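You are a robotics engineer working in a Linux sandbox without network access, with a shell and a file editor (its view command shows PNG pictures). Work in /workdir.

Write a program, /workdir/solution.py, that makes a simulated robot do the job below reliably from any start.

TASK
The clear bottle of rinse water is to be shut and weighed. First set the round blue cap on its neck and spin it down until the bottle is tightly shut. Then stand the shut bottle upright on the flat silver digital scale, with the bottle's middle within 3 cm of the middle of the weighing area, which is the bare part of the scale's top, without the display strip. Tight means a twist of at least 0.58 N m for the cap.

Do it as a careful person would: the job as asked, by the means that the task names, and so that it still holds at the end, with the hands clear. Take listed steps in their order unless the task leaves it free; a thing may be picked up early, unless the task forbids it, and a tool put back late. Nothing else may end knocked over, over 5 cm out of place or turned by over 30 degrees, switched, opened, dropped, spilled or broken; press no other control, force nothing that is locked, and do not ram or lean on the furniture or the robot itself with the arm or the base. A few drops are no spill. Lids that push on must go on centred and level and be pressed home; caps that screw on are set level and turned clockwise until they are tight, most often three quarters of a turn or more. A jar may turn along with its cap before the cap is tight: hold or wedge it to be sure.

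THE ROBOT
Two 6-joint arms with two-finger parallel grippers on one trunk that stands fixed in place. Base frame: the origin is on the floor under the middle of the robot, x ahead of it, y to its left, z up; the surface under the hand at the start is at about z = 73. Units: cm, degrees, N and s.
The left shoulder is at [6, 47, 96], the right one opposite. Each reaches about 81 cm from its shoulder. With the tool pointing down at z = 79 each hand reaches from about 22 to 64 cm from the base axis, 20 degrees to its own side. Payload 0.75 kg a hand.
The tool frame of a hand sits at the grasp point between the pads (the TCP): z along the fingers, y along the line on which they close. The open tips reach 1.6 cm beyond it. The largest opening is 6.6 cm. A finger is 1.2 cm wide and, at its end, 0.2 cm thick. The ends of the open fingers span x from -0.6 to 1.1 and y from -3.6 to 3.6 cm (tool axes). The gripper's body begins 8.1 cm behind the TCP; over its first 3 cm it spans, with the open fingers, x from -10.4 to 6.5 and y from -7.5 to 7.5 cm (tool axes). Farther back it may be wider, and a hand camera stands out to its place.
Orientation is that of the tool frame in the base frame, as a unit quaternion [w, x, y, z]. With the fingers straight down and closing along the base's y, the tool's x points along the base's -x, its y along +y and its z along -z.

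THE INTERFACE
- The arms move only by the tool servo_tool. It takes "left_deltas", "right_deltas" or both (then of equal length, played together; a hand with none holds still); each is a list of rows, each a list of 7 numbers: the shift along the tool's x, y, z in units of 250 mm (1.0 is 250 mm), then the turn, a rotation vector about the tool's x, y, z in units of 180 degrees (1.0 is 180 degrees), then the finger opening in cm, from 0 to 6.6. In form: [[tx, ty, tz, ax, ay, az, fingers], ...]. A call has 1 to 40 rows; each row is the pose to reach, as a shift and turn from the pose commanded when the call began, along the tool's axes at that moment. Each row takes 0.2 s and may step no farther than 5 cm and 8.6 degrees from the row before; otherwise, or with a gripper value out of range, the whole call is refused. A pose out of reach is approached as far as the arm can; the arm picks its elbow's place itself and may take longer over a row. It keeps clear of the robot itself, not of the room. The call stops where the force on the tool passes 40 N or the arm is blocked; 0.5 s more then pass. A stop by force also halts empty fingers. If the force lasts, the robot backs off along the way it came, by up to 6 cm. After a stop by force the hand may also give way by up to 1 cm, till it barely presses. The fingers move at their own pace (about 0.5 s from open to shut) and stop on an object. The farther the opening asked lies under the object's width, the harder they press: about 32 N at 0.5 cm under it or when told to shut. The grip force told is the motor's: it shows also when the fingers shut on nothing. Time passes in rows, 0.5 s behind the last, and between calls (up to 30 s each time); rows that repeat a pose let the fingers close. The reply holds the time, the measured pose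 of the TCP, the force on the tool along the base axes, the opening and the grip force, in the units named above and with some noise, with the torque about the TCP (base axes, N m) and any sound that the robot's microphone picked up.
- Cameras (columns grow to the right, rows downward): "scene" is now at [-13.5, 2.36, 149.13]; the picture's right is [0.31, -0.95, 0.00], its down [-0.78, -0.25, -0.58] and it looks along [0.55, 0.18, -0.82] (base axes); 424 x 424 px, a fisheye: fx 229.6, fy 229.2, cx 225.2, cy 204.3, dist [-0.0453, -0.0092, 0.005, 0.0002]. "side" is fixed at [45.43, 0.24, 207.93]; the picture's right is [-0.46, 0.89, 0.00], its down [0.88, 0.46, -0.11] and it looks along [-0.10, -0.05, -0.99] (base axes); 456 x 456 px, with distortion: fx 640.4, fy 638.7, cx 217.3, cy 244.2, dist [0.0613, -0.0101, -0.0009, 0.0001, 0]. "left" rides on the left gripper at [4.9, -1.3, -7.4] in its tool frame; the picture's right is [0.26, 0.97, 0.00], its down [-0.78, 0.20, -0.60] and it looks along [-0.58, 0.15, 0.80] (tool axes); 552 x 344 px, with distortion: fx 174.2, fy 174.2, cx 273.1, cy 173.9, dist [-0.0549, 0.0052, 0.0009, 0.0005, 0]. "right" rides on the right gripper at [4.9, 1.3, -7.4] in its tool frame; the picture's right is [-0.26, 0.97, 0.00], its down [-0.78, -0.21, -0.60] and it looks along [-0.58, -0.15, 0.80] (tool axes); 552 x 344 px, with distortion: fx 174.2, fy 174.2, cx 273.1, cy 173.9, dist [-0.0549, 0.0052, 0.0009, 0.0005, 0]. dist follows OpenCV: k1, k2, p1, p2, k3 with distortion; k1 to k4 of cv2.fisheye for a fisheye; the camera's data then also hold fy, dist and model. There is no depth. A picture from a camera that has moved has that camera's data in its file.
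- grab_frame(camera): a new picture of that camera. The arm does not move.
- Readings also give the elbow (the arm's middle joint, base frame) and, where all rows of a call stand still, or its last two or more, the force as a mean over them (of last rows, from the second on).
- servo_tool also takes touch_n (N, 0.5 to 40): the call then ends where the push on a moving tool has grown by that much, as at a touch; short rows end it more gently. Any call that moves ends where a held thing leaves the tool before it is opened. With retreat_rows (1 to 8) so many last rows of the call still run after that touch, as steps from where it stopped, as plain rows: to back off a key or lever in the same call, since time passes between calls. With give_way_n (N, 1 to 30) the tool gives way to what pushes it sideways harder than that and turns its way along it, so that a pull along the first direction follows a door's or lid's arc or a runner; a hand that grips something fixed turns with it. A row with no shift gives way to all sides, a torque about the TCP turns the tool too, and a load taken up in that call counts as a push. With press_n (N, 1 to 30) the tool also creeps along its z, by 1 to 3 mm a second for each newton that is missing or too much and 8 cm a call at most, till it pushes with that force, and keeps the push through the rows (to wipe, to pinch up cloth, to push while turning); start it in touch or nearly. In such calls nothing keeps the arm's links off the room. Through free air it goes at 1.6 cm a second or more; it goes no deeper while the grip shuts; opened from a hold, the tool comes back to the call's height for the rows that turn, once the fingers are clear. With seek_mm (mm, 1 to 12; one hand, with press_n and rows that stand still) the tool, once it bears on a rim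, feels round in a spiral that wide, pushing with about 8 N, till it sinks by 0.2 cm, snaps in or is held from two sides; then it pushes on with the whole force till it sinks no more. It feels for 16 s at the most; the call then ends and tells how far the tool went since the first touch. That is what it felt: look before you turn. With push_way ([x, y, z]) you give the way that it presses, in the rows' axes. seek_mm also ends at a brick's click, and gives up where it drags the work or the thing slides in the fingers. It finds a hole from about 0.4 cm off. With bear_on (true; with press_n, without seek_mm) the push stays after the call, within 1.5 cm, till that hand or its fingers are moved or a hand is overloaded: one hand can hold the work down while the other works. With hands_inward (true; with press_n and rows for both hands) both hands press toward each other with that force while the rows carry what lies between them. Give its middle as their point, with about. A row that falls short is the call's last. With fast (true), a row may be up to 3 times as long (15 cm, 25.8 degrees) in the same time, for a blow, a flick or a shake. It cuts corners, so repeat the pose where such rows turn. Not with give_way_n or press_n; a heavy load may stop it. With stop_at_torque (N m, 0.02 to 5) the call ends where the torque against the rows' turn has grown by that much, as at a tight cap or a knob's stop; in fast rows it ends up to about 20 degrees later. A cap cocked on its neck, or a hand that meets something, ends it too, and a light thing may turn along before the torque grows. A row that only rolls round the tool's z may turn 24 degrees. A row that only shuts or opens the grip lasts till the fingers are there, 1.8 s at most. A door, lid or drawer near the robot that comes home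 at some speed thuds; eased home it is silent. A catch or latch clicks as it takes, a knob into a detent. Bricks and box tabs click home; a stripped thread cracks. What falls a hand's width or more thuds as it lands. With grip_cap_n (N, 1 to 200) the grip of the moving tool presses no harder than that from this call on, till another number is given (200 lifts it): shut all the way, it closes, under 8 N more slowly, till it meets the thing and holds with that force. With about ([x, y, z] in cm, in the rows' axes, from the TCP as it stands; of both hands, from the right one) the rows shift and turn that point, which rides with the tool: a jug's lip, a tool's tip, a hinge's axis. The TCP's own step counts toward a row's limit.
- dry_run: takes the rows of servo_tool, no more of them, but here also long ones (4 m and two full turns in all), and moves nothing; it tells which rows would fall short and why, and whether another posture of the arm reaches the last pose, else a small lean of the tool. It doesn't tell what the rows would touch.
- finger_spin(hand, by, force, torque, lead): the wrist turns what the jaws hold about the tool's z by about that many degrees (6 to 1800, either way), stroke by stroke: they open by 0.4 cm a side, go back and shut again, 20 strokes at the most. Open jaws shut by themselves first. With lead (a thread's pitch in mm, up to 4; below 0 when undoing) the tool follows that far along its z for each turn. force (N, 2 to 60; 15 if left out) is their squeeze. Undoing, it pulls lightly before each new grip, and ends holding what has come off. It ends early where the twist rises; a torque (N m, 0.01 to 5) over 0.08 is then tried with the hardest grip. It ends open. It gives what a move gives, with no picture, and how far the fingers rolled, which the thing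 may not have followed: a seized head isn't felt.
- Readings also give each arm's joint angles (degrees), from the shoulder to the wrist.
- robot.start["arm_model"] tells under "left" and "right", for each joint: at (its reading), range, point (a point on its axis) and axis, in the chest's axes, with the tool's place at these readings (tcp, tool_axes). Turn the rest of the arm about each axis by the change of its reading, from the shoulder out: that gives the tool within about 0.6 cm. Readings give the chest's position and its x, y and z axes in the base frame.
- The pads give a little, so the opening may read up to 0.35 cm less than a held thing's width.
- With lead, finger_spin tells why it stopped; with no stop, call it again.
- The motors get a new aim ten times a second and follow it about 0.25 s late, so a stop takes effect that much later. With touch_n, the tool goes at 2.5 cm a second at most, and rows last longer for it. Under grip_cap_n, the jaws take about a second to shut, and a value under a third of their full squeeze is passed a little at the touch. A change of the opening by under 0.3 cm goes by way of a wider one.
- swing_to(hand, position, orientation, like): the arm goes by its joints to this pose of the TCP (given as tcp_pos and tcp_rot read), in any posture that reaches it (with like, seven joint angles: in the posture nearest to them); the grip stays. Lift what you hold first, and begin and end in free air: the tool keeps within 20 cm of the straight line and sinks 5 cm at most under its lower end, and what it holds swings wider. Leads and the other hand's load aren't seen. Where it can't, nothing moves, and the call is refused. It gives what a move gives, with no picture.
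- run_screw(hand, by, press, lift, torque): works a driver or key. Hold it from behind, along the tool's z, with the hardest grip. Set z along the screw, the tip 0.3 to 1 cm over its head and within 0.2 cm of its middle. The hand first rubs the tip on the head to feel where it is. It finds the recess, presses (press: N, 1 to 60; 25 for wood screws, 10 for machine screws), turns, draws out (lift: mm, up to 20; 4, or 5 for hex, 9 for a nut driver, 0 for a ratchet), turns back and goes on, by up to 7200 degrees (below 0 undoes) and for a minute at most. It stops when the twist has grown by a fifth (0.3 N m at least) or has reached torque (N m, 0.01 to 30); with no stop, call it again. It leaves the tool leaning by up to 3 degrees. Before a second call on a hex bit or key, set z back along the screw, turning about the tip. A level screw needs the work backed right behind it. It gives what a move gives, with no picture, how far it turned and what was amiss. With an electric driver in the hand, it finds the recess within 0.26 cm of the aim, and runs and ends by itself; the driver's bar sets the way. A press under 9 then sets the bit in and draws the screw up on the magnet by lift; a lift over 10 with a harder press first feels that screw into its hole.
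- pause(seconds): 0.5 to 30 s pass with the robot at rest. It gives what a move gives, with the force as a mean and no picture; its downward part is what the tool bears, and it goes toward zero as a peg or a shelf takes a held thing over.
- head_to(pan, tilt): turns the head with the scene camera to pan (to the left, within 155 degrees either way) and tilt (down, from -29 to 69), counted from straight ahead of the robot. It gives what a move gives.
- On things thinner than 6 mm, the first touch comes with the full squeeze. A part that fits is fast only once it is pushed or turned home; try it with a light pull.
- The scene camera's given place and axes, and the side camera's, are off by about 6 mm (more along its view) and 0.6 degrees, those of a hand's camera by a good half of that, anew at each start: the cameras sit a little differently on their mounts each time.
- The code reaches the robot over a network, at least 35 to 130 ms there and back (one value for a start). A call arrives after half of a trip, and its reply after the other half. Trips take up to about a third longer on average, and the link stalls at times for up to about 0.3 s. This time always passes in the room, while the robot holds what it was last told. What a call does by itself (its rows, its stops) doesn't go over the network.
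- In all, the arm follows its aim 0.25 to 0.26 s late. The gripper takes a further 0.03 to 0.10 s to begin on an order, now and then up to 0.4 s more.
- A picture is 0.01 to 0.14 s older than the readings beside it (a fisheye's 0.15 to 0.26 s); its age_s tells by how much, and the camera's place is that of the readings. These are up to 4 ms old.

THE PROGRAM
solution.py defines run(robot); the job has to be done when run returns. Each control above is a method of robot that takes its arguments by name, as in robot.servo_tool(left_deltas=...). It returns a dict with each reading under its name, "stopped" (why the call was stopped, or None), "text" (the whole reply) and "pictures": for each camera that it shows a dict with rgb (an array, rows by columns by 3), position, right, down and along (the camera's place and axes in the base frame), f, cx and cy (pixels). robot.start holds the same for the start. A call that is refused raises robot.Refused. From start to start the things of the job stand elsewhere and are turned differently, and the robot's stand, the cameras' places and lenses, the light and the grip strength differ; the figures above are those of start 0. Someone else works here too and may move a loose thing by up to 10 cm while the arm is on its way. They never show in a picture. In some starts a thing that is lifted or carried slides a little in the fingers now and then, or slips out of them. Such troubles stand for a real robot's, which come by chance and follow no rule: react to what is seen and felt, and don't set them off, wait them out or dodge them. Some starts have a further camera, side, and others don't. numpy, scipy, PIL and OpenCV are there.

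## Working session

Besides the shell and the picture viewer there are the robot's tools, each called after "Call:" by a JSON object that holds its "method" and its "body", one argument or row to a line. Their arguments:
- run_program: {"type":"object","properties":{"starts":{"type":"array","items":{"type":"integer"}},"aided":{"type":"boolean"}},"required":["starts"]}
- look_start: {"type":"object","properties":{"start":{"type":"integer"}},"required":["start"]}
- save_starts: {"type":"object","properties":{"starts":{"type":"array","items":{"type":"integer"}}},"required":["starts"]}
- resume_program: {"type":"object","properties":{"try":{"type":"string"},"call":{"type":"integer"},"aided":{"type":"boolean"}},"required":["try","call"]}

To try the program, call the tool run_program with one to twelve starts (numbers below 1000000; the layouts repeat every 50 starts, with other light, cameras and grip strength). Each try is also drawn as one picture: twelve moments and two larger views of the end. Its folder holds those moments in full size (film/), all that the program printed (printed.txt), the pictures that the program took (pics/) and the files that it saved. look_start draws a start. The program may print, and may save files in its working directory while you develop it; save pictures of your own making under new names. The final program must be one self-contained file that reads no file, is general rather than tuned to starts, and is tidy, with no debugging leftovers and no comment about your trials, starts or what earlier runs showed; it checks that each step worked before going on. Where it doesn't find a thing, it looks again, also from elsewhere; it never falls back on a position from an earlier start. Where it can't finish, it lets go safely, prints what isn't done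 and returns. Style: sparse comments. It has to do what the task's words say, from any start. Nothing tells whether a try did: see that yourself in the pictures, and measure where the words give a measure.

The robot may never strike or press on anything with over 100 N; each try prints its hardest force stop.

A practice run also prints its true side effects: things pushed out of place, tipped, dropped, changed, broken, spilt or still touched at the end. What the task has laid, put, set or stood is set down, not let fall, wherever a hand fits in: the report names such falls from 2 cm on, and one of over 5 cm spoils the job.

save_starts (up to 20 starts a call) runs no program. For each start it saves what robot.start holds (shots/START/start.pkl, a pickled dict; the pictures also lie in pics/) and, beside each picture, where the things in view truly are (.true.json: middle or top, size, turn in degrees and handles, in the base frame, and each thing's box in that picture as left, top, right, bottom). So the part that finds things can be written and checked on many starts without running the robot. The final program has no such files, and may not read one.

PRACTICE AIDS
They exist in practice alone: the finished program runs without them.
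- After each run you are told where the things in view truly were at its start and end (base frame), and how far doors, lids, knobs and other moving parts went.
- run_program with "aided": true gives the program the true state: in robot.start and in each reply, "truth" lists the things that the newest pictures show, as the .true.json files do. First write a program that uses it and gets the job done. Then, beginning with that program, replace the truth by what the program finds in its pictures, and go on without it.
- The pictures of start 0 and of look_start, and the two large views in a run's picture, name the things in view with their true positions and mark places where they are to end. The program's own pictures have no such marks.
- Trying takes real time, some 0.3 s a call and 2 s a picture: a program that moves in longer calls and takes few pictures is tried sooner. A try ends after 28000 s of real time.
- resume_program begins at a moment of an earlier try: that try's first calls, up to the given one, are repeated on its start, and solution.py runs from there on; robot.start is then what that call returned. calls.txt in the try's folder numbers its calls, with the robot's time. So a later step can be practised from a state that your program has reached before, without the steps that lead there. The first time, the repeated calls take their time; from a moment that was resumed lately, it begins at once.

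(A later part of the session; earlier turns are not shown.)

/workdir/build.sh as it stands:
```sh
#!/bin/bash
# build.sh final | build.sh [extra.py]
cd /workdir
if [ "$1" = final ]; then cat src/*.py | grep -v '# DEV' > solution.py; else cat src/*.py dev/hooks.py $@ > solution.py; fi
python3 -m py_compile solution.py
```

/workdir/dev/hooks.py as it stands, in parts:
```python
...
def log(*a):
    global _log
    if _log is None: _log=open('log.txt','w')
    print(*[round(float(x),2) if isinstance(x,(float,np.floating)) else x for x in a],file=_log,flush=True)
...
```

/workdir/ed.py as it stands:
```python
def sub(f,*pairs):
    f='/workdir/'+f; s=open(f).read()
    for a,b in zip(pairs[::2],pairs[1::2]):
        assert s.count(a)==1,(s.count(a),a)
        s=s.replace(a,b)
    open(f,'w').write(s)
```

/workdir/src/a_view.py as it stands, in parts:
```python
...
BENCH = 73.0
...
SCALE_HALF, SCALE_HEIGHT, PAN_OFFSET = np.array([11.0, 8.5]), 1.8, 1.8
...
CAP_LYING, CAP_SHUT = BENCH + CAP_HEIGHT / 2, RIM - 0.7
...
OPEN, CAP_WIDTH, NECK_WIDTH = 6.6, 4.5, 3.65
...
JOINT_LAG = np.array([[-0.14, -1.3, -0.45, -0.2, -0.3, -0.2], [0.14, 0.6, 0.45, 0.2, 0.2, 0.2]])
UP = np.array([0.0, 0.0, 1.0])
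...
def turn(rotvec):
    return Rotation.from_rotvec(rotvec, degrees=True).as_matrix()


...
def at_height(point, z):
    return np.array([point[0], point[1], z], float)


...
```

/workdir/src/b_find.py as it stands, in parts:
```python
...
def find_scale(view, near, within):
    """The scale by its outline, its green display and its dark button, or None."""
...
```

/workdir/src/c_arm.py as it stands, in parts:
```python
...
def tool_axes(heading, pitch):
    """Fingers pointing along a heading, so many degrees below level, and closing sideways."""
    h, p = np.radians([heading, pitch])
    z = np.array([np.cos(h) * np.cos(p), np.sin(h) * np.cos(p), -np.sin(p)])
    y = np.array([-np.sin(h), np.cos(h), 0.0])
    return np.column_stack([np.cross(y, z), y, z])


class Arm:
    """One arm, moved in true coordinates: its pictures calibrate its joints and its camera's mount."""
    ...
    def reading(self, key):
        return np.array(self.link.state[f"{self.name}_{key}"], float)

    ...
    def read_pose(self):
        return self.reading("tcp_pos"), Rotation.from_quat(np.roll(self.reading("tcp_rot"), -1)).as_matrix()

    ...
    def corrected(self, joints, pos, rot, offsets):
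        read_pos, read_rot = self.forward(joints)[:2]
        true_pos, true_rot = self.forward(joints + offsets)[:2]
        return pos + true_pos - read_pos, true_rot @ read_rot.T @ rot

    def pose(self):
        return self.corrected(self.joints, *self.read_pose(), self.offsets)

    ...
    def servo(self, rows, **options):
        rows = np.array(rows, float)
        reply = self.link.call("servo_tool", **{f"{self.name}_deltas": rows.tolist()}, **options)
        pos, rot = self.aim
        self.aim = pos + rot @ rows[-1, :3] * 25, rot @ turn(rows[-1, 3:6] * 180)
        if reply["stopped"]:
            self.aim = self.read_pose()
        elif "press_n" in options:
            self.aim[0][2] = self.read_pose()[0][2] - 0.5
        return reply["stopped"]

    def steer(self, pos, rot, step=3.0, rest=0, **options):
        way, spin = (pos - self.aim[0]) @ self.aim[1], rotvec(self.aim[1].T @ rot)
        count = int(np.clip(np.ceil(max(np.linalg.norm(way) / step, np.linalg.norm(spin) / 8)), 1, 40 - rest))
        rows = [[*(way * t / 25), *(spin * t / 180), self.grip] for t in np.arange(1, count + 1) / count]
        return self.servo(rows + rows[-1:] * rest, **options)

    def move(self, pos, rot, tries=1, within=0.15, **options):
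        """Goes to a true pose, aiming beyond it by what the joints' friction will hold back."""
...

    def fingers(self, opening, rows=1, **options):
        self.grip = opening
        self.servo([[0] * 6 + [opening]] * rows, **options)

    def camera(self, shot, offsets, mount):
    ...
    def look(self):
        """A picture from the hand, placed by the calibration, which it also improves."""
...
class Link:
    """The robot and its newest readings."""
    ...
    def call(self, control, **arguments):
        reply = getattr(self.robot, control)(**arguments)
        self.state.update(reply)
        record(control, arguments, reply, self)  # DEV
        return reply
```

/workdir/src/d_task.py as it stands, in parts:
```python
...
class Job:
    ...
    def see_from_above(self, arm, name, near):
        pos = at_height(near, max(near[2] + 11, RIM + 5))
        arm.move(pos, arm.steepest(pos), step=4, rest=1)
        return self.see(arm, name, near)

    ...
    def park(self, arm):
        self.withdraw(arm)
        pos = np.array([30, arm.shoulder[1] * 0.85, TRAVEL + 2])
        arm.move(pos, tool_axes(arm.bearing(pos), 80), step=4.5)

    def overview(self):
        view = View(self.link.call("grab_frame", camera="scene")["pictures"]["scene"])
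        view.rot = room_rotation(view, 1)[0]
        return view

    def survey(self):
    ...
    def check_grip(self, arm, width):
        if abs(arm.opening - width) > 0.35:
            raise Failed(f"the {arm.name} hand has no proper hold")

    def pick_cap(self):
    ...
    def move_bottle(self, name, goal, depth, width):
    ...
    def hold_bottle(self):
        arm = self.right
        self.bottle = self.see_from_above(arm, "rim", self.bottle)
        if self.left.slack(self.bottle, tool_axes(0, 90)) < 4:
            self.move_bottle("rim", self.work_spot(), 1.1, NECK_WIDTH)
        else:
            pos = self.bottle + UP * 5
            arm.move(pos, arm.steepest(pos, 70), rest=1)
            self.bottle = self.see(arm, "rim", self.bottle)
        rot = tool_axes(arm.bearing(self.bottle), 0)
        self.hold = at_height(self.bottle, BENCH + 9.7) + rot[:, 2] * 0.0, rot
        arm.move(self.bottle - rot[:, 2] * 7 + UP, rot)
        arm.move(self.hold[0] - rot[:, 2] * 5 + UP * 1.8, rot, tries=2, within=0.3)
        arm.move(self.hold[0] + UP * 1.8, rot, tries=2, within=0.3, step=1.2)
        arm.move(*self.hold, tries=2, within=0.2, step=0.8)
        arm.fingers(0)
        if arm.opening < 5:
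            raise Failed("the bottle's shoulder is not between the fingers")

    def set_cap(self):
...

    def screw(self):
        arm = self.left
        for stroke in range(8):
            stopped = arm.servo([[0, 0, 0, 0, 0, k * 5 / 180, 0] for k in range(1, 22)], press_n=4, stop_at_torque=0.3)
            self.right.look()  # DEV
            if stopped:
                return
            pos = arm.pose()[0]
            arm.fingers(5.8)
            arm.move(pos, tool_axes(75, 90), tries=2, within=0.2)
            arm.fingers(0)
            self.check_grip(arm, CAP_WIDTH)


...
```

```bash
cd /workdir && cut -c1-200 runs/009_start0/log.txt | grep -v "^  #" | grep -v "^see" | sed 's/  */ /g' | cut -c1-170; grep -A100 "^held" runs/009_start0/log.txt | grep "^  #" | sed 's/  */ /g' | cut -c1-260
```

```text
#2 pic left T[44.0, 13.0, 74.3] y-90.0 t0 T[45.5, -5.5, 79.8] y-32.0 t0
move left [30. 39.93 96.6 ] err [ 0.1 -0.45 0.18] [-0.95 -0.72 0.01] slack 31.01
#4 pic right T[44.0, 13.0, 74.3] y-90.0 t0 T[45.5, -5.5, 79.8] y-32.0 t0
move right [ 30. -39.97 96.6 ] err [-0.09 0.37 0.08] [ 0.68 -0.75 -0.21] slack 30.99
#6 pic scene T[44.0, 13.0, 74.3] y-90.0 t0 T[45.5, -5.5, 79.8] y-32.0 t0
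survey [44.3 13.11 74.3 ] [ 49.16 -24.07 74.8 ] [array([46. , -5.5, 86.6]), array([ 40.5, -18.5, 86.6]), array([53. , -6. , 86.6]), array([ 35. , -35. , 86.6])] T[44.0, 1
move right [46. -5.5 97.6] err [ 0.13 -0.06 -0.09] [-0.29 0.43 -0.09] slack 4.09
#8 pic right T[44.0, 13.0, 74.3] y-90.0 t0 T[45.5, -5.5, 79.8] y-32.0 t0
note right rim raw [45.36 -5.48 86.3 ] now [45.3 -5.53 86.55] [45.28 -5.54 86.6 ] T[45.5, -5.5, 79.8] y-32.0 t0 [-1.24 0.07 -0.37 3.03 1.13 4.12] [ 0.13 -0.09 0.12 -0.15 
move right [ 30. -39.97 96.6 ] err [ 0.05 -0.06 0.07] [ 0.71 -0.92 0.25] slack 30.99
move left [44.3 13.11 91.6 ] err [-0.06 -0.17 -0.23] [-0.23 0.14 -0.17] slack 7.13
#11 pic left T[44.0, 13.0, 74.3] y-90.0 t0 T[45.5, -5.5, 79.8] y-32.0 t0
note left cap raw [44.1 13.07 74.16] now [44.1 13.08 74.24] [44.09 13.09 74.3 ] T[44.0, 13.0, 74.3] y-90.0 t0 [-0.03 -0.07 -0.04 -0.02 0.07 1.17] [ 0.02 0.01 0.08 -0.15 0
clearance 7.65
move left [44.09 13.09 80.8 ] err [ 0.08 -0.02 0.17] [-0.26 0.17 -0.2 ] slack 9.38
#13 pic left T[44.0, 13.0, 74.3] y-90.0 t0 T[45.5, -5.5, 79.8] y-32.0 t0
note left cap raw [43.82 12.98 74.63] now [43.84 12.94 74.45] [43.89 12.96 74.3 ] T[44.0, 13.0, 74.3] y-90.0 t0 [ 0.01 0.23 -0.24 -0.09 0.07 1.22] [ 0.03 0.02 0.09 -0.07 
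clearance 7.56
move left [43.89 12.96 78.3 ] err [-0.02 0.15 0.16] [-0.03 0.21 0. ] slack 9.62
move left [43.89 12.96 75.3 ] err [-0.11 0.06 0.03] [ 0.19 0.34 -0.12] slack 9.66
move left [43.8 12.96 78.24] err [-0.14 0.09 -0.32] [0.2 0.47 0.01] slack 9.61
move left [43.36 30. 78.24] err [-0.21 -0.43 -0.23] [-0.38 0.1 0.1 ] slack 19.49
move right [45.28 -5.54 97.6 ] err [ 0.13 -0.22 -0.06] [-0.3 0.17 -0.15] slack 4.57
#20 pic right T[43.3, 29.8, 77.1] y-90.0 t1 T[45.5, -5.5, 79.8] y-32.0 t0
note right rim raw [45.1 -5.27 86.54] now [45.08 -5.28 86.56] [45.07 -5.29 86.6 ] T[45.5, -5.5, 79.8] y-32.0 t0 [-0.96 0. -0.31 3.08 1.13 4.39] [ 0.13 -0.09 0.12 -0.18 0.
move right [45. -5.36 91.66] err [ 0.12 0.09 -0.24] [-0.36 -0.05 0.12] slack 13.4
#22 pic right T[43.3, 29.8, 77.1] y-90.0 t1 T[45.5, -5.5, 79.8] y-32.0 t0
note right rim raw [45.26 -5.25 86.52] now [45.09 -5.33 86.56] [45.05 -5.36 86.6 ] T[45.5, -5.5, 79.8] y-32.0 t0 [-0.87 -0.35 0.25 2.97 0.82 4.48] [ 0.13 -0.1 0.11 -0.21 
move right [44.99 -5.43 89.16] err [0.12 0.03 0.03] [ 0.08 -0.02 0.05] slack 14.04
move right [44.99 -5.43 86.16] err [0.15 0. 0.03] [-0.14 -0.21 -0.05] slack 14.56
move right [45.15 -5.38 87.48] err [-0.01 -0.09 -0.51] [-0.6 0.27 0.05] slack 14.25
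move right [43.45 7.99 87.48] err [-0.19 0.12 0.13] [-0.61 0.32 0.2 ] slack 4.97
#30 pic right T[43.3, 29.8, 77.2] y-90.0 t1 T[43.8, 8.0, 81.1] y-22.0 t1
#31 pic scene T[43.3, 29.8, 77.2] y-90.0 t1 T[43.8, 8.0, 81.1] y-22.0 t1
move right [43.45 7.99 85.98] err [0.2 0.08 0.3 ] [ 0.57 -0.2 -0.58] slack 5.16
move right [43.45 7.99 92.18] err [ 0.05 0.01 -0.91] [-1.16 0.42 -0.24] slack 4.11
#36 pic right T[43.4, 29.8, 77.3] y-90.0 t1 T[44.0, 8.0, 79.8] y-23.0 t0
note right rim raw [43.73 8.1 86.55] now [43.71 8.08 86.58] [43.7 8.07 86.6 ] T[44.0, 8.0, 79.8] y-23.0 t0 [-0.97 -0.41 0.32 2.95 0.8 4.37] [ 0.13 -0.1 0.11 -0.22 0.13 -0
move right [39.75 2.29 87.6 ] err [0.3 0.09 0.04] [-0.52 0.08 -0.09] slack 19.92
move right [40.88 3.94 84.5 ] err [ 0.09 -0.03 -0.05] [-0.35 0.07 -0.14] slack 17.24
move right [43.7 8.07 84.5 ] err [ 0.08 -0.01 -0.24] [-0.64 0.11 -0.11] slack 12.4
move right [43.7 8.07 82.7 ] err [0.11 0.02 0.08] [ 0.02 -0.22 0.05] slack 11.94
move left [43.2 29.74 93.6 ] err [-0.16 0.15 -0.04] [-0.23 0.32 -0.08] slack 16.17
move left [46.05 8.92 94.6 ] err [ 0.06 -0.08 -0.02] [-0.23 -0.08 0.11] slack 2.3
#45 pic left T[46.3, 9.0, 93.6] y-80.0 t0 T[44.0, 8.0, 79.8] y-22.0 t0
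note left rim raw [43.94 8.03 86.3 ] now [43.91 8.05 86.45] [43.89 8.03 86.6 ] T[44.0, 8.0, 79.8] y-22.0 t0 [-0.02 0.09 -0.27 -0. 0.18 1.18] [ 0.02 0.01 0.09 -0.11 0.1 0.
move left [44.54 10.45 93.1 ] err [-0.05 -0.05 -0.48] [ 0.37 0.28 -0.06] slack 4.81
#47 pic left T[44.5, 10.7, 91.5] y-25.0 t1 T[44.0, 8.0, 79.8] y-22.0 t0
note left rim raw [43.99 7.87 86.55] now [43.86 7.93 86.58] [43.86 7.93 86.6 ] T[44.0, 8.0, 79.8] y-22.0 t0 [ 0.08 -0.3 0.37 -0.12 -0.13 1.31] [ 0.02 0.02 0.08 -0.04 0.14
held [-0.02 0.03 0.93] 1.0
move left [43.89 7.9 90.83] err [-0.01 -0.04 0.23] [-0.44 -0.06 0.12] slack 4.18
move left [43.89 7.9 89.33] err [-0.05 -0.04 -0.12] [ 0.06 0.04 -0.21] slack 4.55
#52 pic left T[44.0, 8.1, 88.0] y-25.0 t0 T[44.0, 8.0, 79.8] y-22.0 t0
#54 pic left T[44.1, 7.9, 86.4] y-26.0 t1 T[44.0, 8.0, 79.8] y-22.0 t1
#56 pic right T[44.6, 7.6, 86.2] y-130.0 t0 T[44.6, 7.6, 79.8] y-23.0 t0
move left [44.32 7.72 87.33] err [ 0.01 0.04 -0.08] [0.21 0.07 0.14] slack 4.57
#62 pic right T[44.5, 7.7, 86.1] y126.0 t0 T[44.5, 7.7, 79.8] y-21.0 t0
move left [44.48 7.7 87.13] err [-0.13 0.08 -0.37] [0.3 0.14 0.39] slack 4.49
#68 pic right T[44.9, 7.5, 86.0] y21.0 t1 T[44.9, 7.5, 79.8] y-21.0 t0
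move left [44.73 7.54 86.65] err [-0.05 -0.01 -0.03] [ 0.03 -0.06 0.23] slack 4.29
#74 pic right T[45.1, 7.4, 85.9] y-79.0 t0 T[45.1, 7.4, 79.8] y-21.0 t0
 #48 t63.3 l [43.88 7.86 91.06] j6 119.5 F [-17.8, 19.9, -3.9] Mz -0.05 w 4.45 32.1 | 6.45 0.09 6.2 
 #49 t64.7 l [43.86 7.93 89.5 ] j6 119.6 F [3.5, -3.5, 6.5] Mz -0.02 w 4.45 31.6 | 6.45 0.09 6.3 
 #50 t65.5 l [43.84 7.98 89.07] j6 119.6 F [-17.9, 18.2, -2.0] Mz 0.06 w 4.45 31.9 | 6.45 0.14 5.9 
 #51 t66.4 l [43.84 7.86 89.2 ] j6 119.5 F [-18.7, 19.5, -3.8] Mz -0.04 w 4.45 31.6 | 6.45 0.08 5.6 
 #53 t72.6 l {'press_n': 8, 'seek_mm': 5} [44.03 7.64 87.52] j6 119.0 F [-0.4, 1.1, -0.1] Mz 0.03 w 4.45 32.3 | 6.45 -0.13 0.3 stopped in row 10 (left hand): it sank and bears again, or is held from two sides; the commanded pose is now the measured one the lef
 #55 t77.7 l {'press_n': 4, 'stop_at_torque': 0.3} [44.32 7.72 87.33] j6 14.5 F [-15.5, 15.1, 2.7] Mz 0.07 w 4.45 31.8 | 6.4 -0.13 1.6 
 #57 t79.8 l [44.29 7.76 87.42] j6 14.4 F [-9.7, 10.8, -1.4] Mz 0.01 w 5.85 0.0 | 6.4 -0.09 -1.4 
 #58 t83.2 l [44.25 7.63 86.99] j6 119.1 F [-10.6, 10.8, 0.1] Mz -0.06 w 5.85 0.1 | 6.4 -0.07 0.5 
 #59 t84.2 l [44.33 7.76 87.26] j6 119.4 F [-12.4, 10.6, -1.0] Mz -0.05 w 5.85 0.1 | 6.4 -0.07 -0.1 
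 #60 t85.7 l [44.38 7.77 87.26] j6 119.6 F [1.2, -2.1, 4.4] Mz 0.05 w 4.58 32.1 | 6.38 -0.05 1.2 
 #61 t90.5 l {'press_n': 4, 'stop_at_torque': 0.3} [44.48 7.7 87.13] j6 15.1 F [2.0, -3.5, 10.1] Mz 0.06 w 4.58 32.0 | 6.1 -0.03 -0.2 
 #63 t92.2 l [44.47 7.76 87.21] j6 15.1 F [-10.8, 11.2, -2.4] Mz -0.02 w 5.78 0.0 | 6.08 -0.06 -1.0 
 #64 t95.7 l [44.42 7.64 86.53] j6 119.1 F [2.1, -2.6, 2.4] Mz -0.04 w 5.78 0.0 | 6.05 -0.08 0.7 
 #65 t96.5 l [44.35 7.78 86.76] j6 119.7 F [-0.3, 0.4, -7.9] Mz 0.0 w 5.78 0.1 | 6.03 -0.09 -0.4 
 #66 t98.0 l [44.39 7.8 86.8 ] j6 119.9 F [16.1, -14.8, 0.3] Mz 0.01 w 4.5 31.9 | 5.97 0.03 -1.0 
 #67 t102.8 l {'press_n': 4, 'stop_at_torque': 0.3} [44.73 7.54 86.65] j6 15.3 F [-7.7, 10.7, 3.8] Mz 0.08 w 4.47 31.4 | 5.9 -0.1 1.4 
 #69 t104.7 l [44.67 7.61 86.65] j6 15.3 F [-13.4, 13.6, -2.5] Mz -0.01 w 5.78 0.0 | 5.83 -0.1 2.4 
 #70 t108.2 l [44.5 7.32 86.71] j6 119.1 F [-20.3, 18.9, -1.4] Mz -0.03 w 5.78 0.1 | 5.67 -0.09 2.1 
 #71 t109.1 l [44.69 7.52 86.62] j6 119.4 F [-20.5, 19.6, -2.1] Mz -0.03 w 5.78 0.1 | 5.67 -0.09 1.5 
 #72 t110.6 l [44.61 7.48 86.6 ] j6 119.4 F [-1.7, 0.2, 5.6] Mz 0.03 w 4.5 32.1 | 5.62 -0.04 1.8 
 #73 t115.6 l {'press_n': 4, 'stop_at_torque': 0.3} [44.84 7.61 86.48] j6 18.0 F [-15.3, 16.7, -5.1] Mz -0.33 w 4.5 32.1 | 5.42 0.17 0.6 stopped in row 21 (left hand): the torque grew by the amount asked; the commanded pose is now the measured one
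```

```bash
cd /workdir && sed -n 70,76p runs/009_start0/calls.txt | cut -c1-150; cat > dev/e6.py <<'EOF'
def run(robot):
    link=Link(robot); L,R=Arm(link,'left'),Arm(link,'right'); link.arms={'left':L,'right':R}
    def roll(a,n,**k): link.call('servo_tool',left_deltas=[[0,0,0,0,0,a*(i+1)/n/180,0] for i in range(n)],**k)
    roll(80,10); link.call('grab_frame',camera='right')
    for i in range(20):
        roll(3,1)
        if i%2: link.call('grab_frame',camera='right')
EOF
./build.sh dev/e6.py
```

```text
70 108.2 s servo_tool
71 109.1 s servo_tool
72 110.6 s servo_tool
73 115.6 s servo_tool
74 115.7 s grab_frame
```

Call:
{"method": "resume_program", "body": {
  "try": "runs/009_start0",
  "call": 72,
  "aided": true
}}

```text
start 0: the program ran to its end; ended at 131 s after 32 calls; force stops 0; side effects: water bottle is still touched; water bottle/cap is still touched; picture: runs/010_start0/film.png
truly, at the start (base frame, cm): lab bottle middle [45.5, -5.5, 79.8], turned -32.0 degrees; digital scale pan top [49.3, -24.2, 74.8], turned -90.0 degrees; cap middle [44.0, 13.0, 74.3], turned -90.0 degrees; digital scale tare button middle [38.9, -29.7, 74.9], slid to -0.0 (shut 0.0, open 0.2); digital scale middle [47.5, -24.2, 73.9], turned -90.0 degrees; glass tube middle [65.0, -14.0, 78.8], turned -90.0 degrees; hex key middle [64.0, 6.8, 73.2], turned -70.0 degrees; glass tube middle [65.0, -6.8, 78.8], turned -90.0 degrees; blue tube stand middle [65.0, -14.2, 75.5], turned -90.0 degrees; reject pot middle [66.5, -38.2, 77.3], turned -90.0 degrees; glass tube middle [80.5, -23.5, 95.5], turned -90.0 degrees; glass tube middle [80.5, -26.3, 95.5], turned -90.0 degrees; glass tube middle [80.5, -20.7, 95.5], turned -90.0 degrees;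 glass tube middle [80.5, -29.2, 95.5], turned -90.0 degrees; glass tube middle [80.5, -17.8, 95.5], turned -90.0 degrees; glass tube middle [80.5, -32.0, 95.5], turned -90.0 degrees
truly, at the end (base frame, cm): lab bottle middle [45.0, 7.8, 79.8], turned -29.0 degrees; digital scale pan top [49.3, -24.2, 74.8], turned -90.0 degrees; cap middle [45.0, 7.8, 85.9], turned -103.0 degrees; hex key middle [64.0, 6.8, 73.2], turned -70.0 degrees; glass tube middle [65.0, -6.8, 78.8], turned -90.0 degrees; glass tube middle [65.0, -14.0, 78.8], turned -90.0 degrees; blue tube stand middle [65.0, -14.2, 75.5], turned -90.0 degrees; lint-free wipe middle [67.5, 28.7, 73.1], its own corners [[60.2, 36.6, 73.1], [59.8, 21.9, 73.2], [74.5, 21.1, 73.1], [74.9, 35.8, 73.1]], 100% lying open; digital scale middle [47.5, -24.2, 73.9], turned -90.0 degrees; glass tube middle [80.3, 7.4, 101.0], turned -90.0 degrees; glass tube middle [80.3, 10.2, 101.0], turned -90.0 degrees; glass tube middle [80.3, 4.5, 101.0], turned -90.0 degrees; digital scale tare button middle [38.9, -29.7, 74.9], slid to -0.0 (shut 0.0, open 0.2); glass tube middle [80.3, 1.7, 101.0], turned -90.0 degrees; glass tube middle [80.3, -1.1, 101.0], turned -90.0 degrees; glass tube middle [80.3, -4.0, 101.0], turned -90.0 degrees
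truly, parts that move: digital scale tare button slides from 0 (shut) to 2 (open) mm: -0 at the start, -0 to -0 on the way, -0 at the end; middle left machine door turns from 0 (shut) to 100 (open) degrees: 0 at the start, 0 to 0 on the way, 0 at the end; far left machine door turns from 0 (shut) to 100 (open) degrees: 0 at the start, 0 to 0 on the way, 0 at the end
```

```bash
cd /workdir && sed 's/  */ /g' runs/010_start0/log.txt | cut -c1-200
```

```text
 #1 t113.2 l [44.7 7.62 86.44] j6 39.8 F [-7.6, 6.6, 2.7] Mz 0.11 w 4.5 31.6 | 5.6 0.04 2.0 
#2 pic right T[44.9, 7.6, 85.9] y-57.0 t0 T[44.9, 7.6, 79.8] y-21.0 t0
 #3 t114.1 l [44.71 7.63 86.43] j6 36.8 F [-6.5, 5.4, 2.6] Mz 0.08 w 4.5 31.7 | 5.6 0.0 1.7 
 #4 t114.9 l [44.71 7.64 86.43] j6 33.7 F [-18.7, 17.0, 0.1] Mz 0.13 w 4.5 31.9 | 5.6 -0.09 2.1 
#5 pic right T[44.9, 7.6, 85.9] y-63.0 t1 T[44.9, 7.6, 79.8] y-21.0 t0
 #6 t115.8 l [44.72 7.65 86.43] j6 30.9 F [-18.2, 18.3, 0.1] Mz 0.13 w 4.5 31.8 | 5.6 -0.03 2.6 
 #7 t116.6 l [44.73 7.66 86.43] j6 28.2 F [-5.8, 4.5, 2.7] Mz 0.16 w 4.5 31.9 | 5.6 -0.03 2.5 
#8 pic right T[44.9, 7.6, 85.9] y-69.0 t1 T[44.9, 7.6, 79.8] y-21.0 t0
 #9 t117.5 l [44.73 7.67 86.42] j6 25.4 F [-6.4, 5.3, 3.7] Mz 0.25 w 4.5 32.0 | 5.6 -0.13 2.1 
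 #10 t118.3 l [44.73 7.66 86.4 ] j6 23.0 F [-8.4, 7.5, 2.8] Mz 0.42 w 4.5 32.2 | 5.58 -0.2 2.3 
#11 pic right T[44.9, 7.6, 85.9] y-74.0 t1 T[44.9, 7.6, 79.8] y-21.0 t0
 #12 t119.3 l [44.74 7.67 86.39] j6 20.4 F [2.7, -5.2, 6.1] Mz 0.53 w 4.5 31.7 | 5.58 -0.31 2.1 
 #13 t120.1 l [44.75 7.68 86.39] j6 17.8 F [3.9, -4.6, 6.0] Mz 0.63 w 4.5 32.2 | 5.55 -0.38 2.6 
#14 pic right T[44.9, 7.6, 85.9] y-79.0 t0 T[44.9, 7.6, 79.8] y-21.0 t0
 #15 t121.0 l [44.76 7.7 86.38] j6 15.2 F [-6.3, 6.2, 1.9] Mz 0.7 w 4.5 31.5 | 5.5 -0.51 3.5 
 #16 t121.8 l [44.83 7.71 86.35] j6 12.1 F [11.7, -13.4, 9.8] Mz 0.63 w 4.47 31.4 | 5.47 -0.41 3.2 
#17 pic right T[44.9, 7.6, 85.9] y-82.0 t0 T[44.9, 7.6, 79.8] y-22.0 t0
 #18 t122.7 l [44.87 7.69 86.35] j6 9.3 F [4.6, -5.0, 6.4] Mz 0.71 w 4.47 30.5 | 5.45 -0.53 3.2 
 #19 t123.5 l [44.88 7.69 86.34] j6 6.8 F [-5.2, 3.5, 2.1] Mz 0.83 w 4.45 30.3 | 5.42 -0.6 2.7 
#20 pic right T[44.9, 7.6, 85.9] y-84.0 t0 T[44.9, 7.6, 79.8] y-23.0 t0
 #21 t124.4 l [44.92 7.7 86.33] j6 3.8 F [-11.7, 11.5, 0.1] Mz 0.91 w 4.45 29.9 | 5.3 -0.63 3.6 
 #22 t125.7 l [44.94 7.76 86.36] j6 -0.3 F [-12.6, 15.1, 0.2] Mz 0.56 w 4.45 29.5 | 5.1 -0.4 3.9 
#23 pic right T[45.0, 7.7, 85.9] y-90.0 t0 T[45.0, 7.7, 79.8] y-27.0 t0
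 #24 t126.6 l [44.96 7.75 86.35] j6 -2.0 F [4.9, -6.7, 5.9] Mz 0.94 w 4.45 30.0 | 5.1 -0.61 3.8 
 #25 t127.4 l [44.96 7.77 86.36] j6 -4.7 F [-16.6, 16.7, -0.2] Mz 1.04 w 4.45 29.7 | 5.1 -0.76 3.7 
#26 pic right T[45.0, 7.8, 85.9] y-94.0 t0 T[45.0, 7.7, 79.8] y-28.0 t0
 #27 t128.5 l [44.97 7.76 86.35] j6 -7.4 F [-9.3, 7.4, -0.4] Mz 1.1 w 4.45 29.8 | 5.1 -0.8 4.8 
 #28 t129.3 l [44.94 7.8 86.36] j6 -10.0 F [-18.0, 16.7, -0.2] Mz 1.23 w 4.45 30.8 | 5.08 -0.87 4.3 
#29 pic right T[44.9, 7.8, 85.9] y-97.0 t0 T[45.0, 7.8, 79.8] y-28.0 t0
 #30 t130.3 l [44.96 7.81 86.35] j6 -13.1 F [-4.5, 5.5, 2.9] Mz 1.22 w 4.45 29.7 | 5.08 -0.89 3.1 
 #31 t131.1 l [44.97 7.81 86.35] j6 -16.1 F [11.1, -13.4, 7.5] Mz 1.21 w 4.45 30.8 | 5.08 -0.9 3.6 
#32 pic right T[45.0, 7.8, 85.9] y-103.0 t0 T[45.0, 7.8, 79.8] y-29.0 t0
```

```bash
cd /workdir && python3 - <<'EOF'
from ed import sub
sub('src/c_arm.py','''        if reply["stopped"]:
            self.aim = self.read_pose()
        elif "press_n" in options:
            self.aim[0][2] = self.read_pose()[0][2] - 0.5
''','''        if reply["stopped"] or "press_n" in options:
            self.aim = self.read_pose()
''','step=3.0, rest=0, **options):','step=3.0, swing=8.0, rest=0, **options):','np.linalg.norm(spin) / 8)','np.linalg.norm(spin) / swing)',
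'''    def fingers(self, opening, rows=1, **options):
        self.grip = opening
        self.servo([[0] * 6 + [opening]] * rows, **options)
''','''    def ease(self, lean=0.0, roll=0.0, **options):
        """Takes the strain off the joints, but for a lean downward from the shoulder, and rolls the tool."""
        pos, rot = self.read_pose()
        lag = JOINT_LAG.mean(0) + [0, lean, 0, 0, 0, 0]
        return self.steer(*self.corrected(self.joints, pos, rot @ turn(UP * roll), lag), **options)

    def fingers(self, opening):
        self.grip = opening
        self.servo([[0] * 6 + [opening]])
''')
s=open('src/d_task.py').read()
a=s.index("    def screw(self")
s=s[:a]+'''    def regrip_cap(self):
        arm = self.left
        arm.ease()
        pos = arm.pose()[0]
        arm.fingers(CAP_WIDTH + 1.3)
        arm.move(pos, tool_axes(75, 90), tries=2, within=0.2)
        arm.fingers(0)
        self.check_grip(arm, CAP_WIDTH)

    def grip_shoulder(self):
        arm = self.right
        pos, rot = arm.pose()
        arm.fingers(OPEN)
        arm.move(at_height(pos, BENCH + 9.7), self.hold[1], tries=2, within=0.2, step=0.8)
        arm.steer(arm.aim[0] - UP * 0.8, arm.aim[1])
        arm.fingers(0)

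    def screw(self):
        arm = self.left
        for stroke in range(8):
            arm.ease(1.4)
            stopped = arm.ease(1.4, 110, swing=5, stop_at_torque=0.25)
            self.right.look()  # DEV
            self.regrip_cap()
            if self.right.opening < 6:
                self.grip_shoulder()
            if stopped:
                break
        twists = [0]
        while len(twists) < 25 and np.mean(twists[-2:]) < 0.92:
            arm.servo([[0, 0, 0, 0, 0, 3 / 180, 0]])
            twists.append(arm.reading("torque")[2])
        log("twists", np.array(twists))  # DEV
        self.right.look()  # DEV
        arm.ease()
        arm.fingers(OPEN)
        arm.move(arm.pose()[0] + UP * 5, arm.pose()[1])
        self.park(arm)
        arm = self.right
        arm.ease()
        arm.fingers(OPEN)
        pos, rot = arm.pose()
        self.bottle = at_height(pos, CAP_SHUT)
        arm.move(pos + UP, rot)
        arm.move(pos + UP * 2 - rot[:, 2] * 7, rot)
        self.park(arm)

    def weigh(self):
        self.scale = find_scale(self.overview(), (45, -15), 32)
        self.bottle = self.see_from_above(self.right, "cap", self.bottle)
        self.move_bottle("cap", at_height(self.scale.pan, CAP_SHUT + SCALE_HEIGHT), 0.2, CAP_WIDTH)
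        self.see_from_above(self.right, "cap", self.bottle)
        self.park(self.right)
        self.overview()


def run(robot):
    job = Job(robot)
    job.survey()
    job.pick_cap()
    job.hold_bottle()
    job.set_cap()
    job.screw()
    job.weigh()
'''
s=s.replace('''        arm.move(*self.hold, tries=2, within=0.2, step=0.8)
        arm.fingers(0)
''','''        arm.move(*self.hold, tries=2, within=0.2, step=0.8)
        arm.steer(arm.aim[0] - UP * 0.8, arm.aim[1])
        arm.fingers(0)
''')
open('src/d_task.py','w').write(s)
EOF
cat > lg.sh <<'EOF'
#!/bin/bash
# lg.sh run [from-pattern] [n]
sed 's/  */ /g; s/\[ /[/g; s/ \]/]/g; s/; the commanded pose is now the measured one//' /workdir/runs/$1/log.txt | grep -A${3:-1000} -m1 -- "${2:-.}" | cut -c1-${W:-190}
EOF
chmod +x lg.sh; ./build.sh
```

```text
(no output)
```

Call:
{"method": "run_program", "body": {
  "starts": [0,1,2,3],
  "aided": true
}}

```text
start 0: the program crashed; ended at 88 s after 58 calls; force stops 0; side effects: water bottle is still touched; water bottle/cap is still touched; picture: runs/011_start0/film.png
truly, at the start (base frame, cm): lab bottle middle [45.5, -5.5, 79.8], turned -32.0 degrees; digital scale pan top [49.3, -24.2, 74.8], turned -90.0 degrees; cap middle [44.0, 13.0, 74.3], turned -90.0 degrees; digital scale tare button middle [38.9, -29.7, 74.9], slid to -0.0 (shut 0.0, open 0.2); digital scale middle [47.5, -24.2, 73.9], turned -90.0 degrees; glass tube middle [65.0, -14.0, 78.8], turned -90.0 degrees; hex key middle [64.0, 6.8, 73.2], turned -70.0 degrees; glass tube middle [65.0, -6.8, 78.8], turned -90.0 degrees; blue tube stand middle [65.0, -14.2, 75.5], turned -90.0 degrees; reject pot middle [66.5, -38.2, 77.3], turned -90.0 degrees; glass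 tube middle [80.5, -23.5, 95.5], turned -90.0 degrees; glass tube middle [80.5, -26.3, 95.5], turned -90.0 degrees; glass tube middle [80.5, -20.7, 95.5], turned -90.0 degrees; glass tube middle [80.5, -29.2, 95.5], turned -90.0 degrees; glass tube middle [80.5, -17.8, 95.5], turned -90.0 degrees; glass tube middle [80.5, -32.0, 95.5], turned -90.0 degrees
truly, at the end (base frame, cm): lab bottle middle [45.1, 8.0, 79.8], turned -22.0 degrees; digital scale pan top [49.3, -24.2, 74.8], turned -90.0 degrees; cap middle [45.6, 7.6, 88.0], turned -26.0 degrees; hex key middle [64.0, 6.8, 73.2], turned -70.0 degrees; glass tube middle [65.0, -6.8, 78.8], turned -90.0 degrees; glass tube middle [65.0, -14.0, 78.8], turned -90.0 degrees; blue tube stand middle [65.0, -14.2, 75.5], turned -90.0 degrees; lint-free wipe middle [67.5, 28.7, 73.1], its own corners [[60.2, 36.6, 73.1], [59.8, 21.9, 73.2], [74.5, 21.1, 73.1], [74.9, 35.8, 73.1]], 100% lying open; digital scale middle [47.5, -24.2, 73.9], turned -90.0 degrees; glass tube middle [80.3, 7.4, 101.0], turned -90.0 degrees; glass tube middle [80.3, 10.2, 101.0], turned -90.0 degrees; glass tube middle [80.3, 4.5, 101.0], turned -90.0 degrees; glass tube middle [80.3, 1.7, 101.0], turned -90.0 degrees; glass tube middle [80.3, -1.1, 101.0], turned -90.0 degrees; glass tube middle [80.3, -4.0, 101.0], turned -90.0 degrees; glass tube middle [80.3, -6.8, 101.0], turned -90.0 degrees
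truly, parts that move: digital scale tare button slides from 0 (shut) to 2 (open) mm: -0 at the start, -0 to -0 on the way, -0 at the end; middle left machine door turns from 0 (shut) to 100 (open) degrees: 0 at the start, 0 to 0 on the way, 0 at the end; far left machine door turns from 0 (shut) to 100 (open) degrees: 0 at the start, 0 to 0 on the way, 0 at the end
Traceback (most recent call last):
  File "solution.py", line 835, in run
    job.set_cap()
    ~~~~~~~~~~~^^
  File "solution.py", line 772, in set_cap
    raise Failed("the cap does not sit on the neck")
<run_path>.Failed: the cap does not sit on the neck

start 1: the program crashed; ended at 162 s after 117 calls; force stops 0; side effects: none; picture: runs/011_start1/film.png
truly, at the start (base frame, cm): lab bottle middle [34.4, 2.5, 79.8], turned 99.0 degrees; digital scale pan top [48.3, -21.0, 74.8], turned -90.0 degrees; digital scale tare button middle [37.9, -26.5, 74.9], slid to -0.0 (shut 0.0, open 0.2); cap middle [39.0, 13.0, 74.3], turned -90.0 degrees; digital scale middle [46.5, -21.0, 73.9], turned -90.0 degrees; glass tube middle [64.0, -10.8, 78.8], turned -90.0 degrees; lint-free wipe middle [62.5, 28.7, 73.1], its own corners [[55.2, 36.6, 73.1], [54.8, 21.8, 73.2], [69.5, 21.1, 73.1], [69.9, 35.8, 73.1]], 100% lying open; glass tube middle [75.3, 10.2, 101.0], turned -90.0 degrees; hex key middle [63.0, 10.0, 73.2], turned -70.0 degrees; glass tube middle [75.3, 7.4, 101.0], turned -90.0 degrees; glass tube middle [64.0, -3.6, 78.8], turned -90.0 degrees; blue tube stand middle [64.0, -11.0, 75.5], turned -90.0 degrees; glass tube middle [75.3, 4.5, 101.0], turned -90.0 degrees; glass tube middle [75.5, -20.7, 95.5], turned -90.0 degrees; glass tube middle [75.5, -17.8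, 95.5], turned -90.0 degrees; glass tube middle [75.5, -23.5, 95.5], turned -90.0 degrees
truly, at the end (base frame, cm): lab bottle middle [33.3, 3.6, 79.8], turned 102.0 degrees; digital scale pan top [48.3, -21.0, 74.8], turned -90.0 degrees; cap middle [33.3, 3.6, 86.0], turned -40.0 degrees; digital scale middle [46.5, -21.0, 73.9], turned -90.0 degrees; glass tube middle [64.0, -10.8, 78.8], turned -90.0 degrees; blue tube stand middle [64.0, -11.0, 75.5], turned -90.0 degrees; glass tube middle [64.0, -3.6, 78.8], turned -90.0 degrees; pipette comb middle [60.0, 54.0, 81.5], turned -90.0 degrees; reject pot middle [65.5, -35.0, 77.3], turned -90.0 degrees; hex key middle [63.0, 10.0, 73.2], turned -70.0 degrees; lint-free wipe middle [62.5, 28.7, 73.1], its own corners [[55.2, 36.6, 73.1], [54.8, 21.8, 73.2], [69.5, 21.1, 73.1], [69.9, 35.8, 73.1]], 100% lying open
truly, parts that move: digital scale tare button slides from 0 (shut) to 2 (open) mm: -0 at the start, -0 to -0 on the way, -0 at the end; main switch turns from 0 (shut) to 90 (open) degrees: 90 at the start, 90 to 90 on the way, 90 at the end; middle left machine door turns from 0 (shut) to 100 (open) degrees: 0 at the start, 0 to 0 on the way, 0 at the end; far left machine door turns from 0 (shut) to 100 (open) degrees: 0 at the start, 0 to 0 on the way, 0 at the end
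Traceback (most recent call last):
  File "solution.py", line 837, in run
    job.weigh()
    ~~~~~~~~~^^
  File "solution.py", line 824, in weigh
    self.move_bottle("cap", at_height(self.scale.pan, CAP_SHUT + SCALE_HEIGHT), 0.2, CAP_WIDTH)
    ~~~~~~~~~~~~~~~~^^^^^^^^^^^^^^^^^^^^^^^^^^^^^^^^^^^^^^^^^^^^^^^^^^^^^^^^^^^^^^^^^^^^^^^^^^^
  File "solution.py", line 725, in move_bottle
    place = self.grasp(arm, name, self.bottle, plan, width)
  File "solution.py", line 673, in grasp
    self.check_grip(arm, width)
    ~~~~~~~~~~~~~~~^^^^^^^^^^^^
  File "solution.py", line 678, in check_grip
    raise Failed(f"the {arm.name} hand has no proper hold")
<run_path>.Failed: the right hand has no proper hold

start 2: the program crashed; ended at 73 s after 57 calls; force stops 0; side effects: water bottle is still touched; water bottle/cap is still touched; picture: runs/011_start2/film.png
truly, at the start (base frame, cm): lab bottle middle [43.5, -16.3, 79.8], turned 104.0 degrees; digital scale pan top [39.3, -30.6, 74.8], turned -90.0 degrees; cap middle [34.0, 13.0, 74.3], turned -90.0 degrees; hex key middle [54.0, 0.4, 73.2], turned -70.0 degrees; glass tube middle [55.0, -13.2, 78.8], turned -90.0 degrees; digital scale tare button middle [28.9, -36.1, 74.9], slid to -0.0 (shut 0.0, open 0.2); digital scale middle [37.5, -30.6, 73.9], turned -90.0 degrees; glass tube middle [55.0, -20.4, 78.8], turned -90.0 degrees; glass tube middle [70.3, 1.7, 101.0], turned -90.0 degrees; glass tube middle [70.3, -1.1, 101.0], turned -90.0 degrees; glass tube middle [70.3, 4.5, 101.0], turned -90.0 degrees; glass tube middle [70.3, -4.0, 101.0], turned -90.0 degrees; glass tube middle [70.3, 7.4, 101.0], turned -90.0 degrees; glass tube middle [70.3, -6.8, 101.0], turned -90.0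 degrees; glass tube middle [70.3, 10.2, 101.0], turned -90.0 degrees; glass tube middle [70.5, -32.0, 95.5], turned -90.0 degrees
truly, at the end (base frame, cm): lab bottle middle [33.3, 1.2, 79.8], turned 122.0 degrees; digital scale pan top [39.3, -30.6, 74.8], turned -90.0 degrees; cap middle [33.2, 0.9, 87.7], turned -29.0 degrees; hex key middle [54.0, 0.4, 73.2], turned -70.0 degrees; glass tube middle [55.0, -13.2, 78.8], turned -90.0 degrees; glass tube middle [55.0, -20.4, 78.8], turned -90.0 degrees; blue tube stand middle [55.0, -20.6, 75.5], turned -90.0 degrees; digital scale middle [37.5, -30.6, 73.9], turned -90.0 degrees; lint-free wipe middle [57.5, 28.7, 73.1], its own corners [[50.2, 36.6, 73.1], [49.8, 21.9, 73.2], [64.5, 21.1, 73.1], [64.9, 35.8, 73.1]], 100% lying open; digital scale tare button middle [28.9, -36.1, 74.9], slid to -0.0 (shut 0.0, open 0.2); glass tube middle [70.3, 1.7, 101.0], turned -90.0 degrees; glass tube middle [70.3, -1.1, 101.0], turned -90.0 degrees; glass tube middle [70.3, 4.5, 101.0], turned -90.0 degrees; glass tube middle [70.3, -4.0, 101.0], turned -90.0 degrees; glass tube middle [70.3, 7.4, 101.0], turned -90.0 degrees; glass tube middle [70.3, -6.8, 101.0], turned -90.0 degrees
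truly, parts that move: digital scale tare button slides from 0 (shut) to 2 (open) mm: -0 at the start, -0 to -0 on the way, -0 at the end; main switch turns from 0 (shut) to 90 (open) degrees: 90 at the start, 90 to 90 on the way, 90 at the end; far left machine door turns from 0 (shut) to 100 (open) degrees: 0 at the start, 0 to 0 on the way, 0 at the end
Traceback (most recent call last):
  File "solution.py", line 835, in run
    job.set_cap()
    ~~~~~~~~~~~^^
  File "solution.py", line 772, in set_cap
    raise Failed("the cap does not sit on the neck")
<run_path>.Failed: the cap does not sit on the neck

start 3: the program crashed; ended at 176 s after 124 calls; force stops 0; side effects: none; picture: runs/011_start3/film.png
truly, at the start (base frame, cm): lab bottle middle [52.0, -5.4, 79.8], turned -111.0 degrees; digital scale pan top [45.4, -26.0, 74.8], turned -90.0 degrees; cap middle [44.0, 8.0, 74.3], turned -90.0 degrees; digital scale tare button middle [35.0, -31.5, 74.9], slid to -0.0 (shut 0.0, open 0.2); digital scale middle [43.6, -26.0, 73.9], turned -90.0 degrees; glass tube middle [61.1, -15.8, 78.8], turned -90.0 degrees; glass tube middle [61.1, -8.6, 78.8], turned -90.0 degrees; hex key middle [60.1, 5.0, 73.2], turned -70.0 degrees; blue tube stand middle [61.1, -16.0, 75.5], turned -90.0 degrees
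truly, at the end (base frame, cm): lab bottle middle [41.8, 6.3, 79.8], turned -110.0 degrees; digital scale pan top [45.4, -26.0, 74.8], turned -90.0 degrees; cap middle [41.8, 6.3, 85.9], turned -101.0 degrees; glass tube middle [61.1, -8.6, 78.8], turned -90.0 degrees; hex key middle [60.1, 5.0, 73.2], turned -70.0 degrees; glass tube middle [61.1, -15.8, 78.8], turned -90.0 degrees; glass tube middle [80.3, 5.2, 101.0], turned -90.0 degrees; glass tube middle [80.3, 2.4, 101.0], turned -90.0 degrees; blue tube stand middle [61.1, -16.0, 75.5], turned -90.0 degrees; glass tube middle [80.3, -0.5, 101.0], turned -90.0 degrees; glass tube middle [80.3, -3.3, 101.0], turned -90.0 degrees; glass tube middle [80.3, -6.2, 101.0], turned -90.0 degrees; pipette comb middle [65.0, 49.0, 81.5], turned -90.0 degrees; lint-free wipe middle [67.5, 23.7, 73.1], its own corners [[60.2, 31.6, 73.1], [59.8, 16.8, 73.2], [74.5, 16.1, 73.1], [74.9, 30.8, 73.1]], 100% lying open; digital scale middle [43.6, -26.0, 73.9], turned -90.0 degrees; glass tube middle [80.3, -9.0, 101.0], turned -90.0 degrees
truly, parts that move: digital scale tare button slides from 0 (shut) to 2 (open) mm: -0 at the start, -0 to -0 on the way, -0 at the end; middle left machine door turns from 0 (shut) to 100 (open) degrees: 0 at the start, 0 to 0 on the way, 0 at the end; far left machine door turns from 0 (shut) to 100 (open) degrees: 0 at the start, 0 to 0 on the way, 0 at the end
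Traceback (most recent call last):
  File "solution.py", line 837, in run
    job.weigh()
    ~~~~~~~~~^^
  File "solution.py", line 824, in weigh
    self.move_bottle("cap", at_height(self.scale.pan, CAP_SHUT + SCALE_HEIGHT), 0.2, CAP_WIDTH)
    ~~~~~~~~~~~~~~~~^^^^^^^^^^^^^^^^^^^^^^^^^^^^^^^^^^^^^^^^^^^^^^^^^^^^^^^^^^^^^^^^^^^^^^^^^^^
  File "solution.py", line 725, in move_bottle
    place = self.grasp(arm, name, self.bottle, plan, width)
  File "solution.py", line 660, in grasp
    pos, rot = plan(place)
               ~~~~^^^^^^^
  File "solution.py", line 721, in plan
    far = max(place, goal, key=lambda p: gap(p, arm.shoulder))
  File "solution.py", line 721, in <lambda>
    far = max(place, goal, key=lambda p: gap(p, arm.shoulder))
                                         ~~~^^^^^^^^^^^^^^^^^
  File "solution.py", line 45, in gap
    return float(np.hypot(a[0] - b[0], a[1] - b[1]))
                          ~^^^
TypeError: 'NoneType' object is not subscriptable
```

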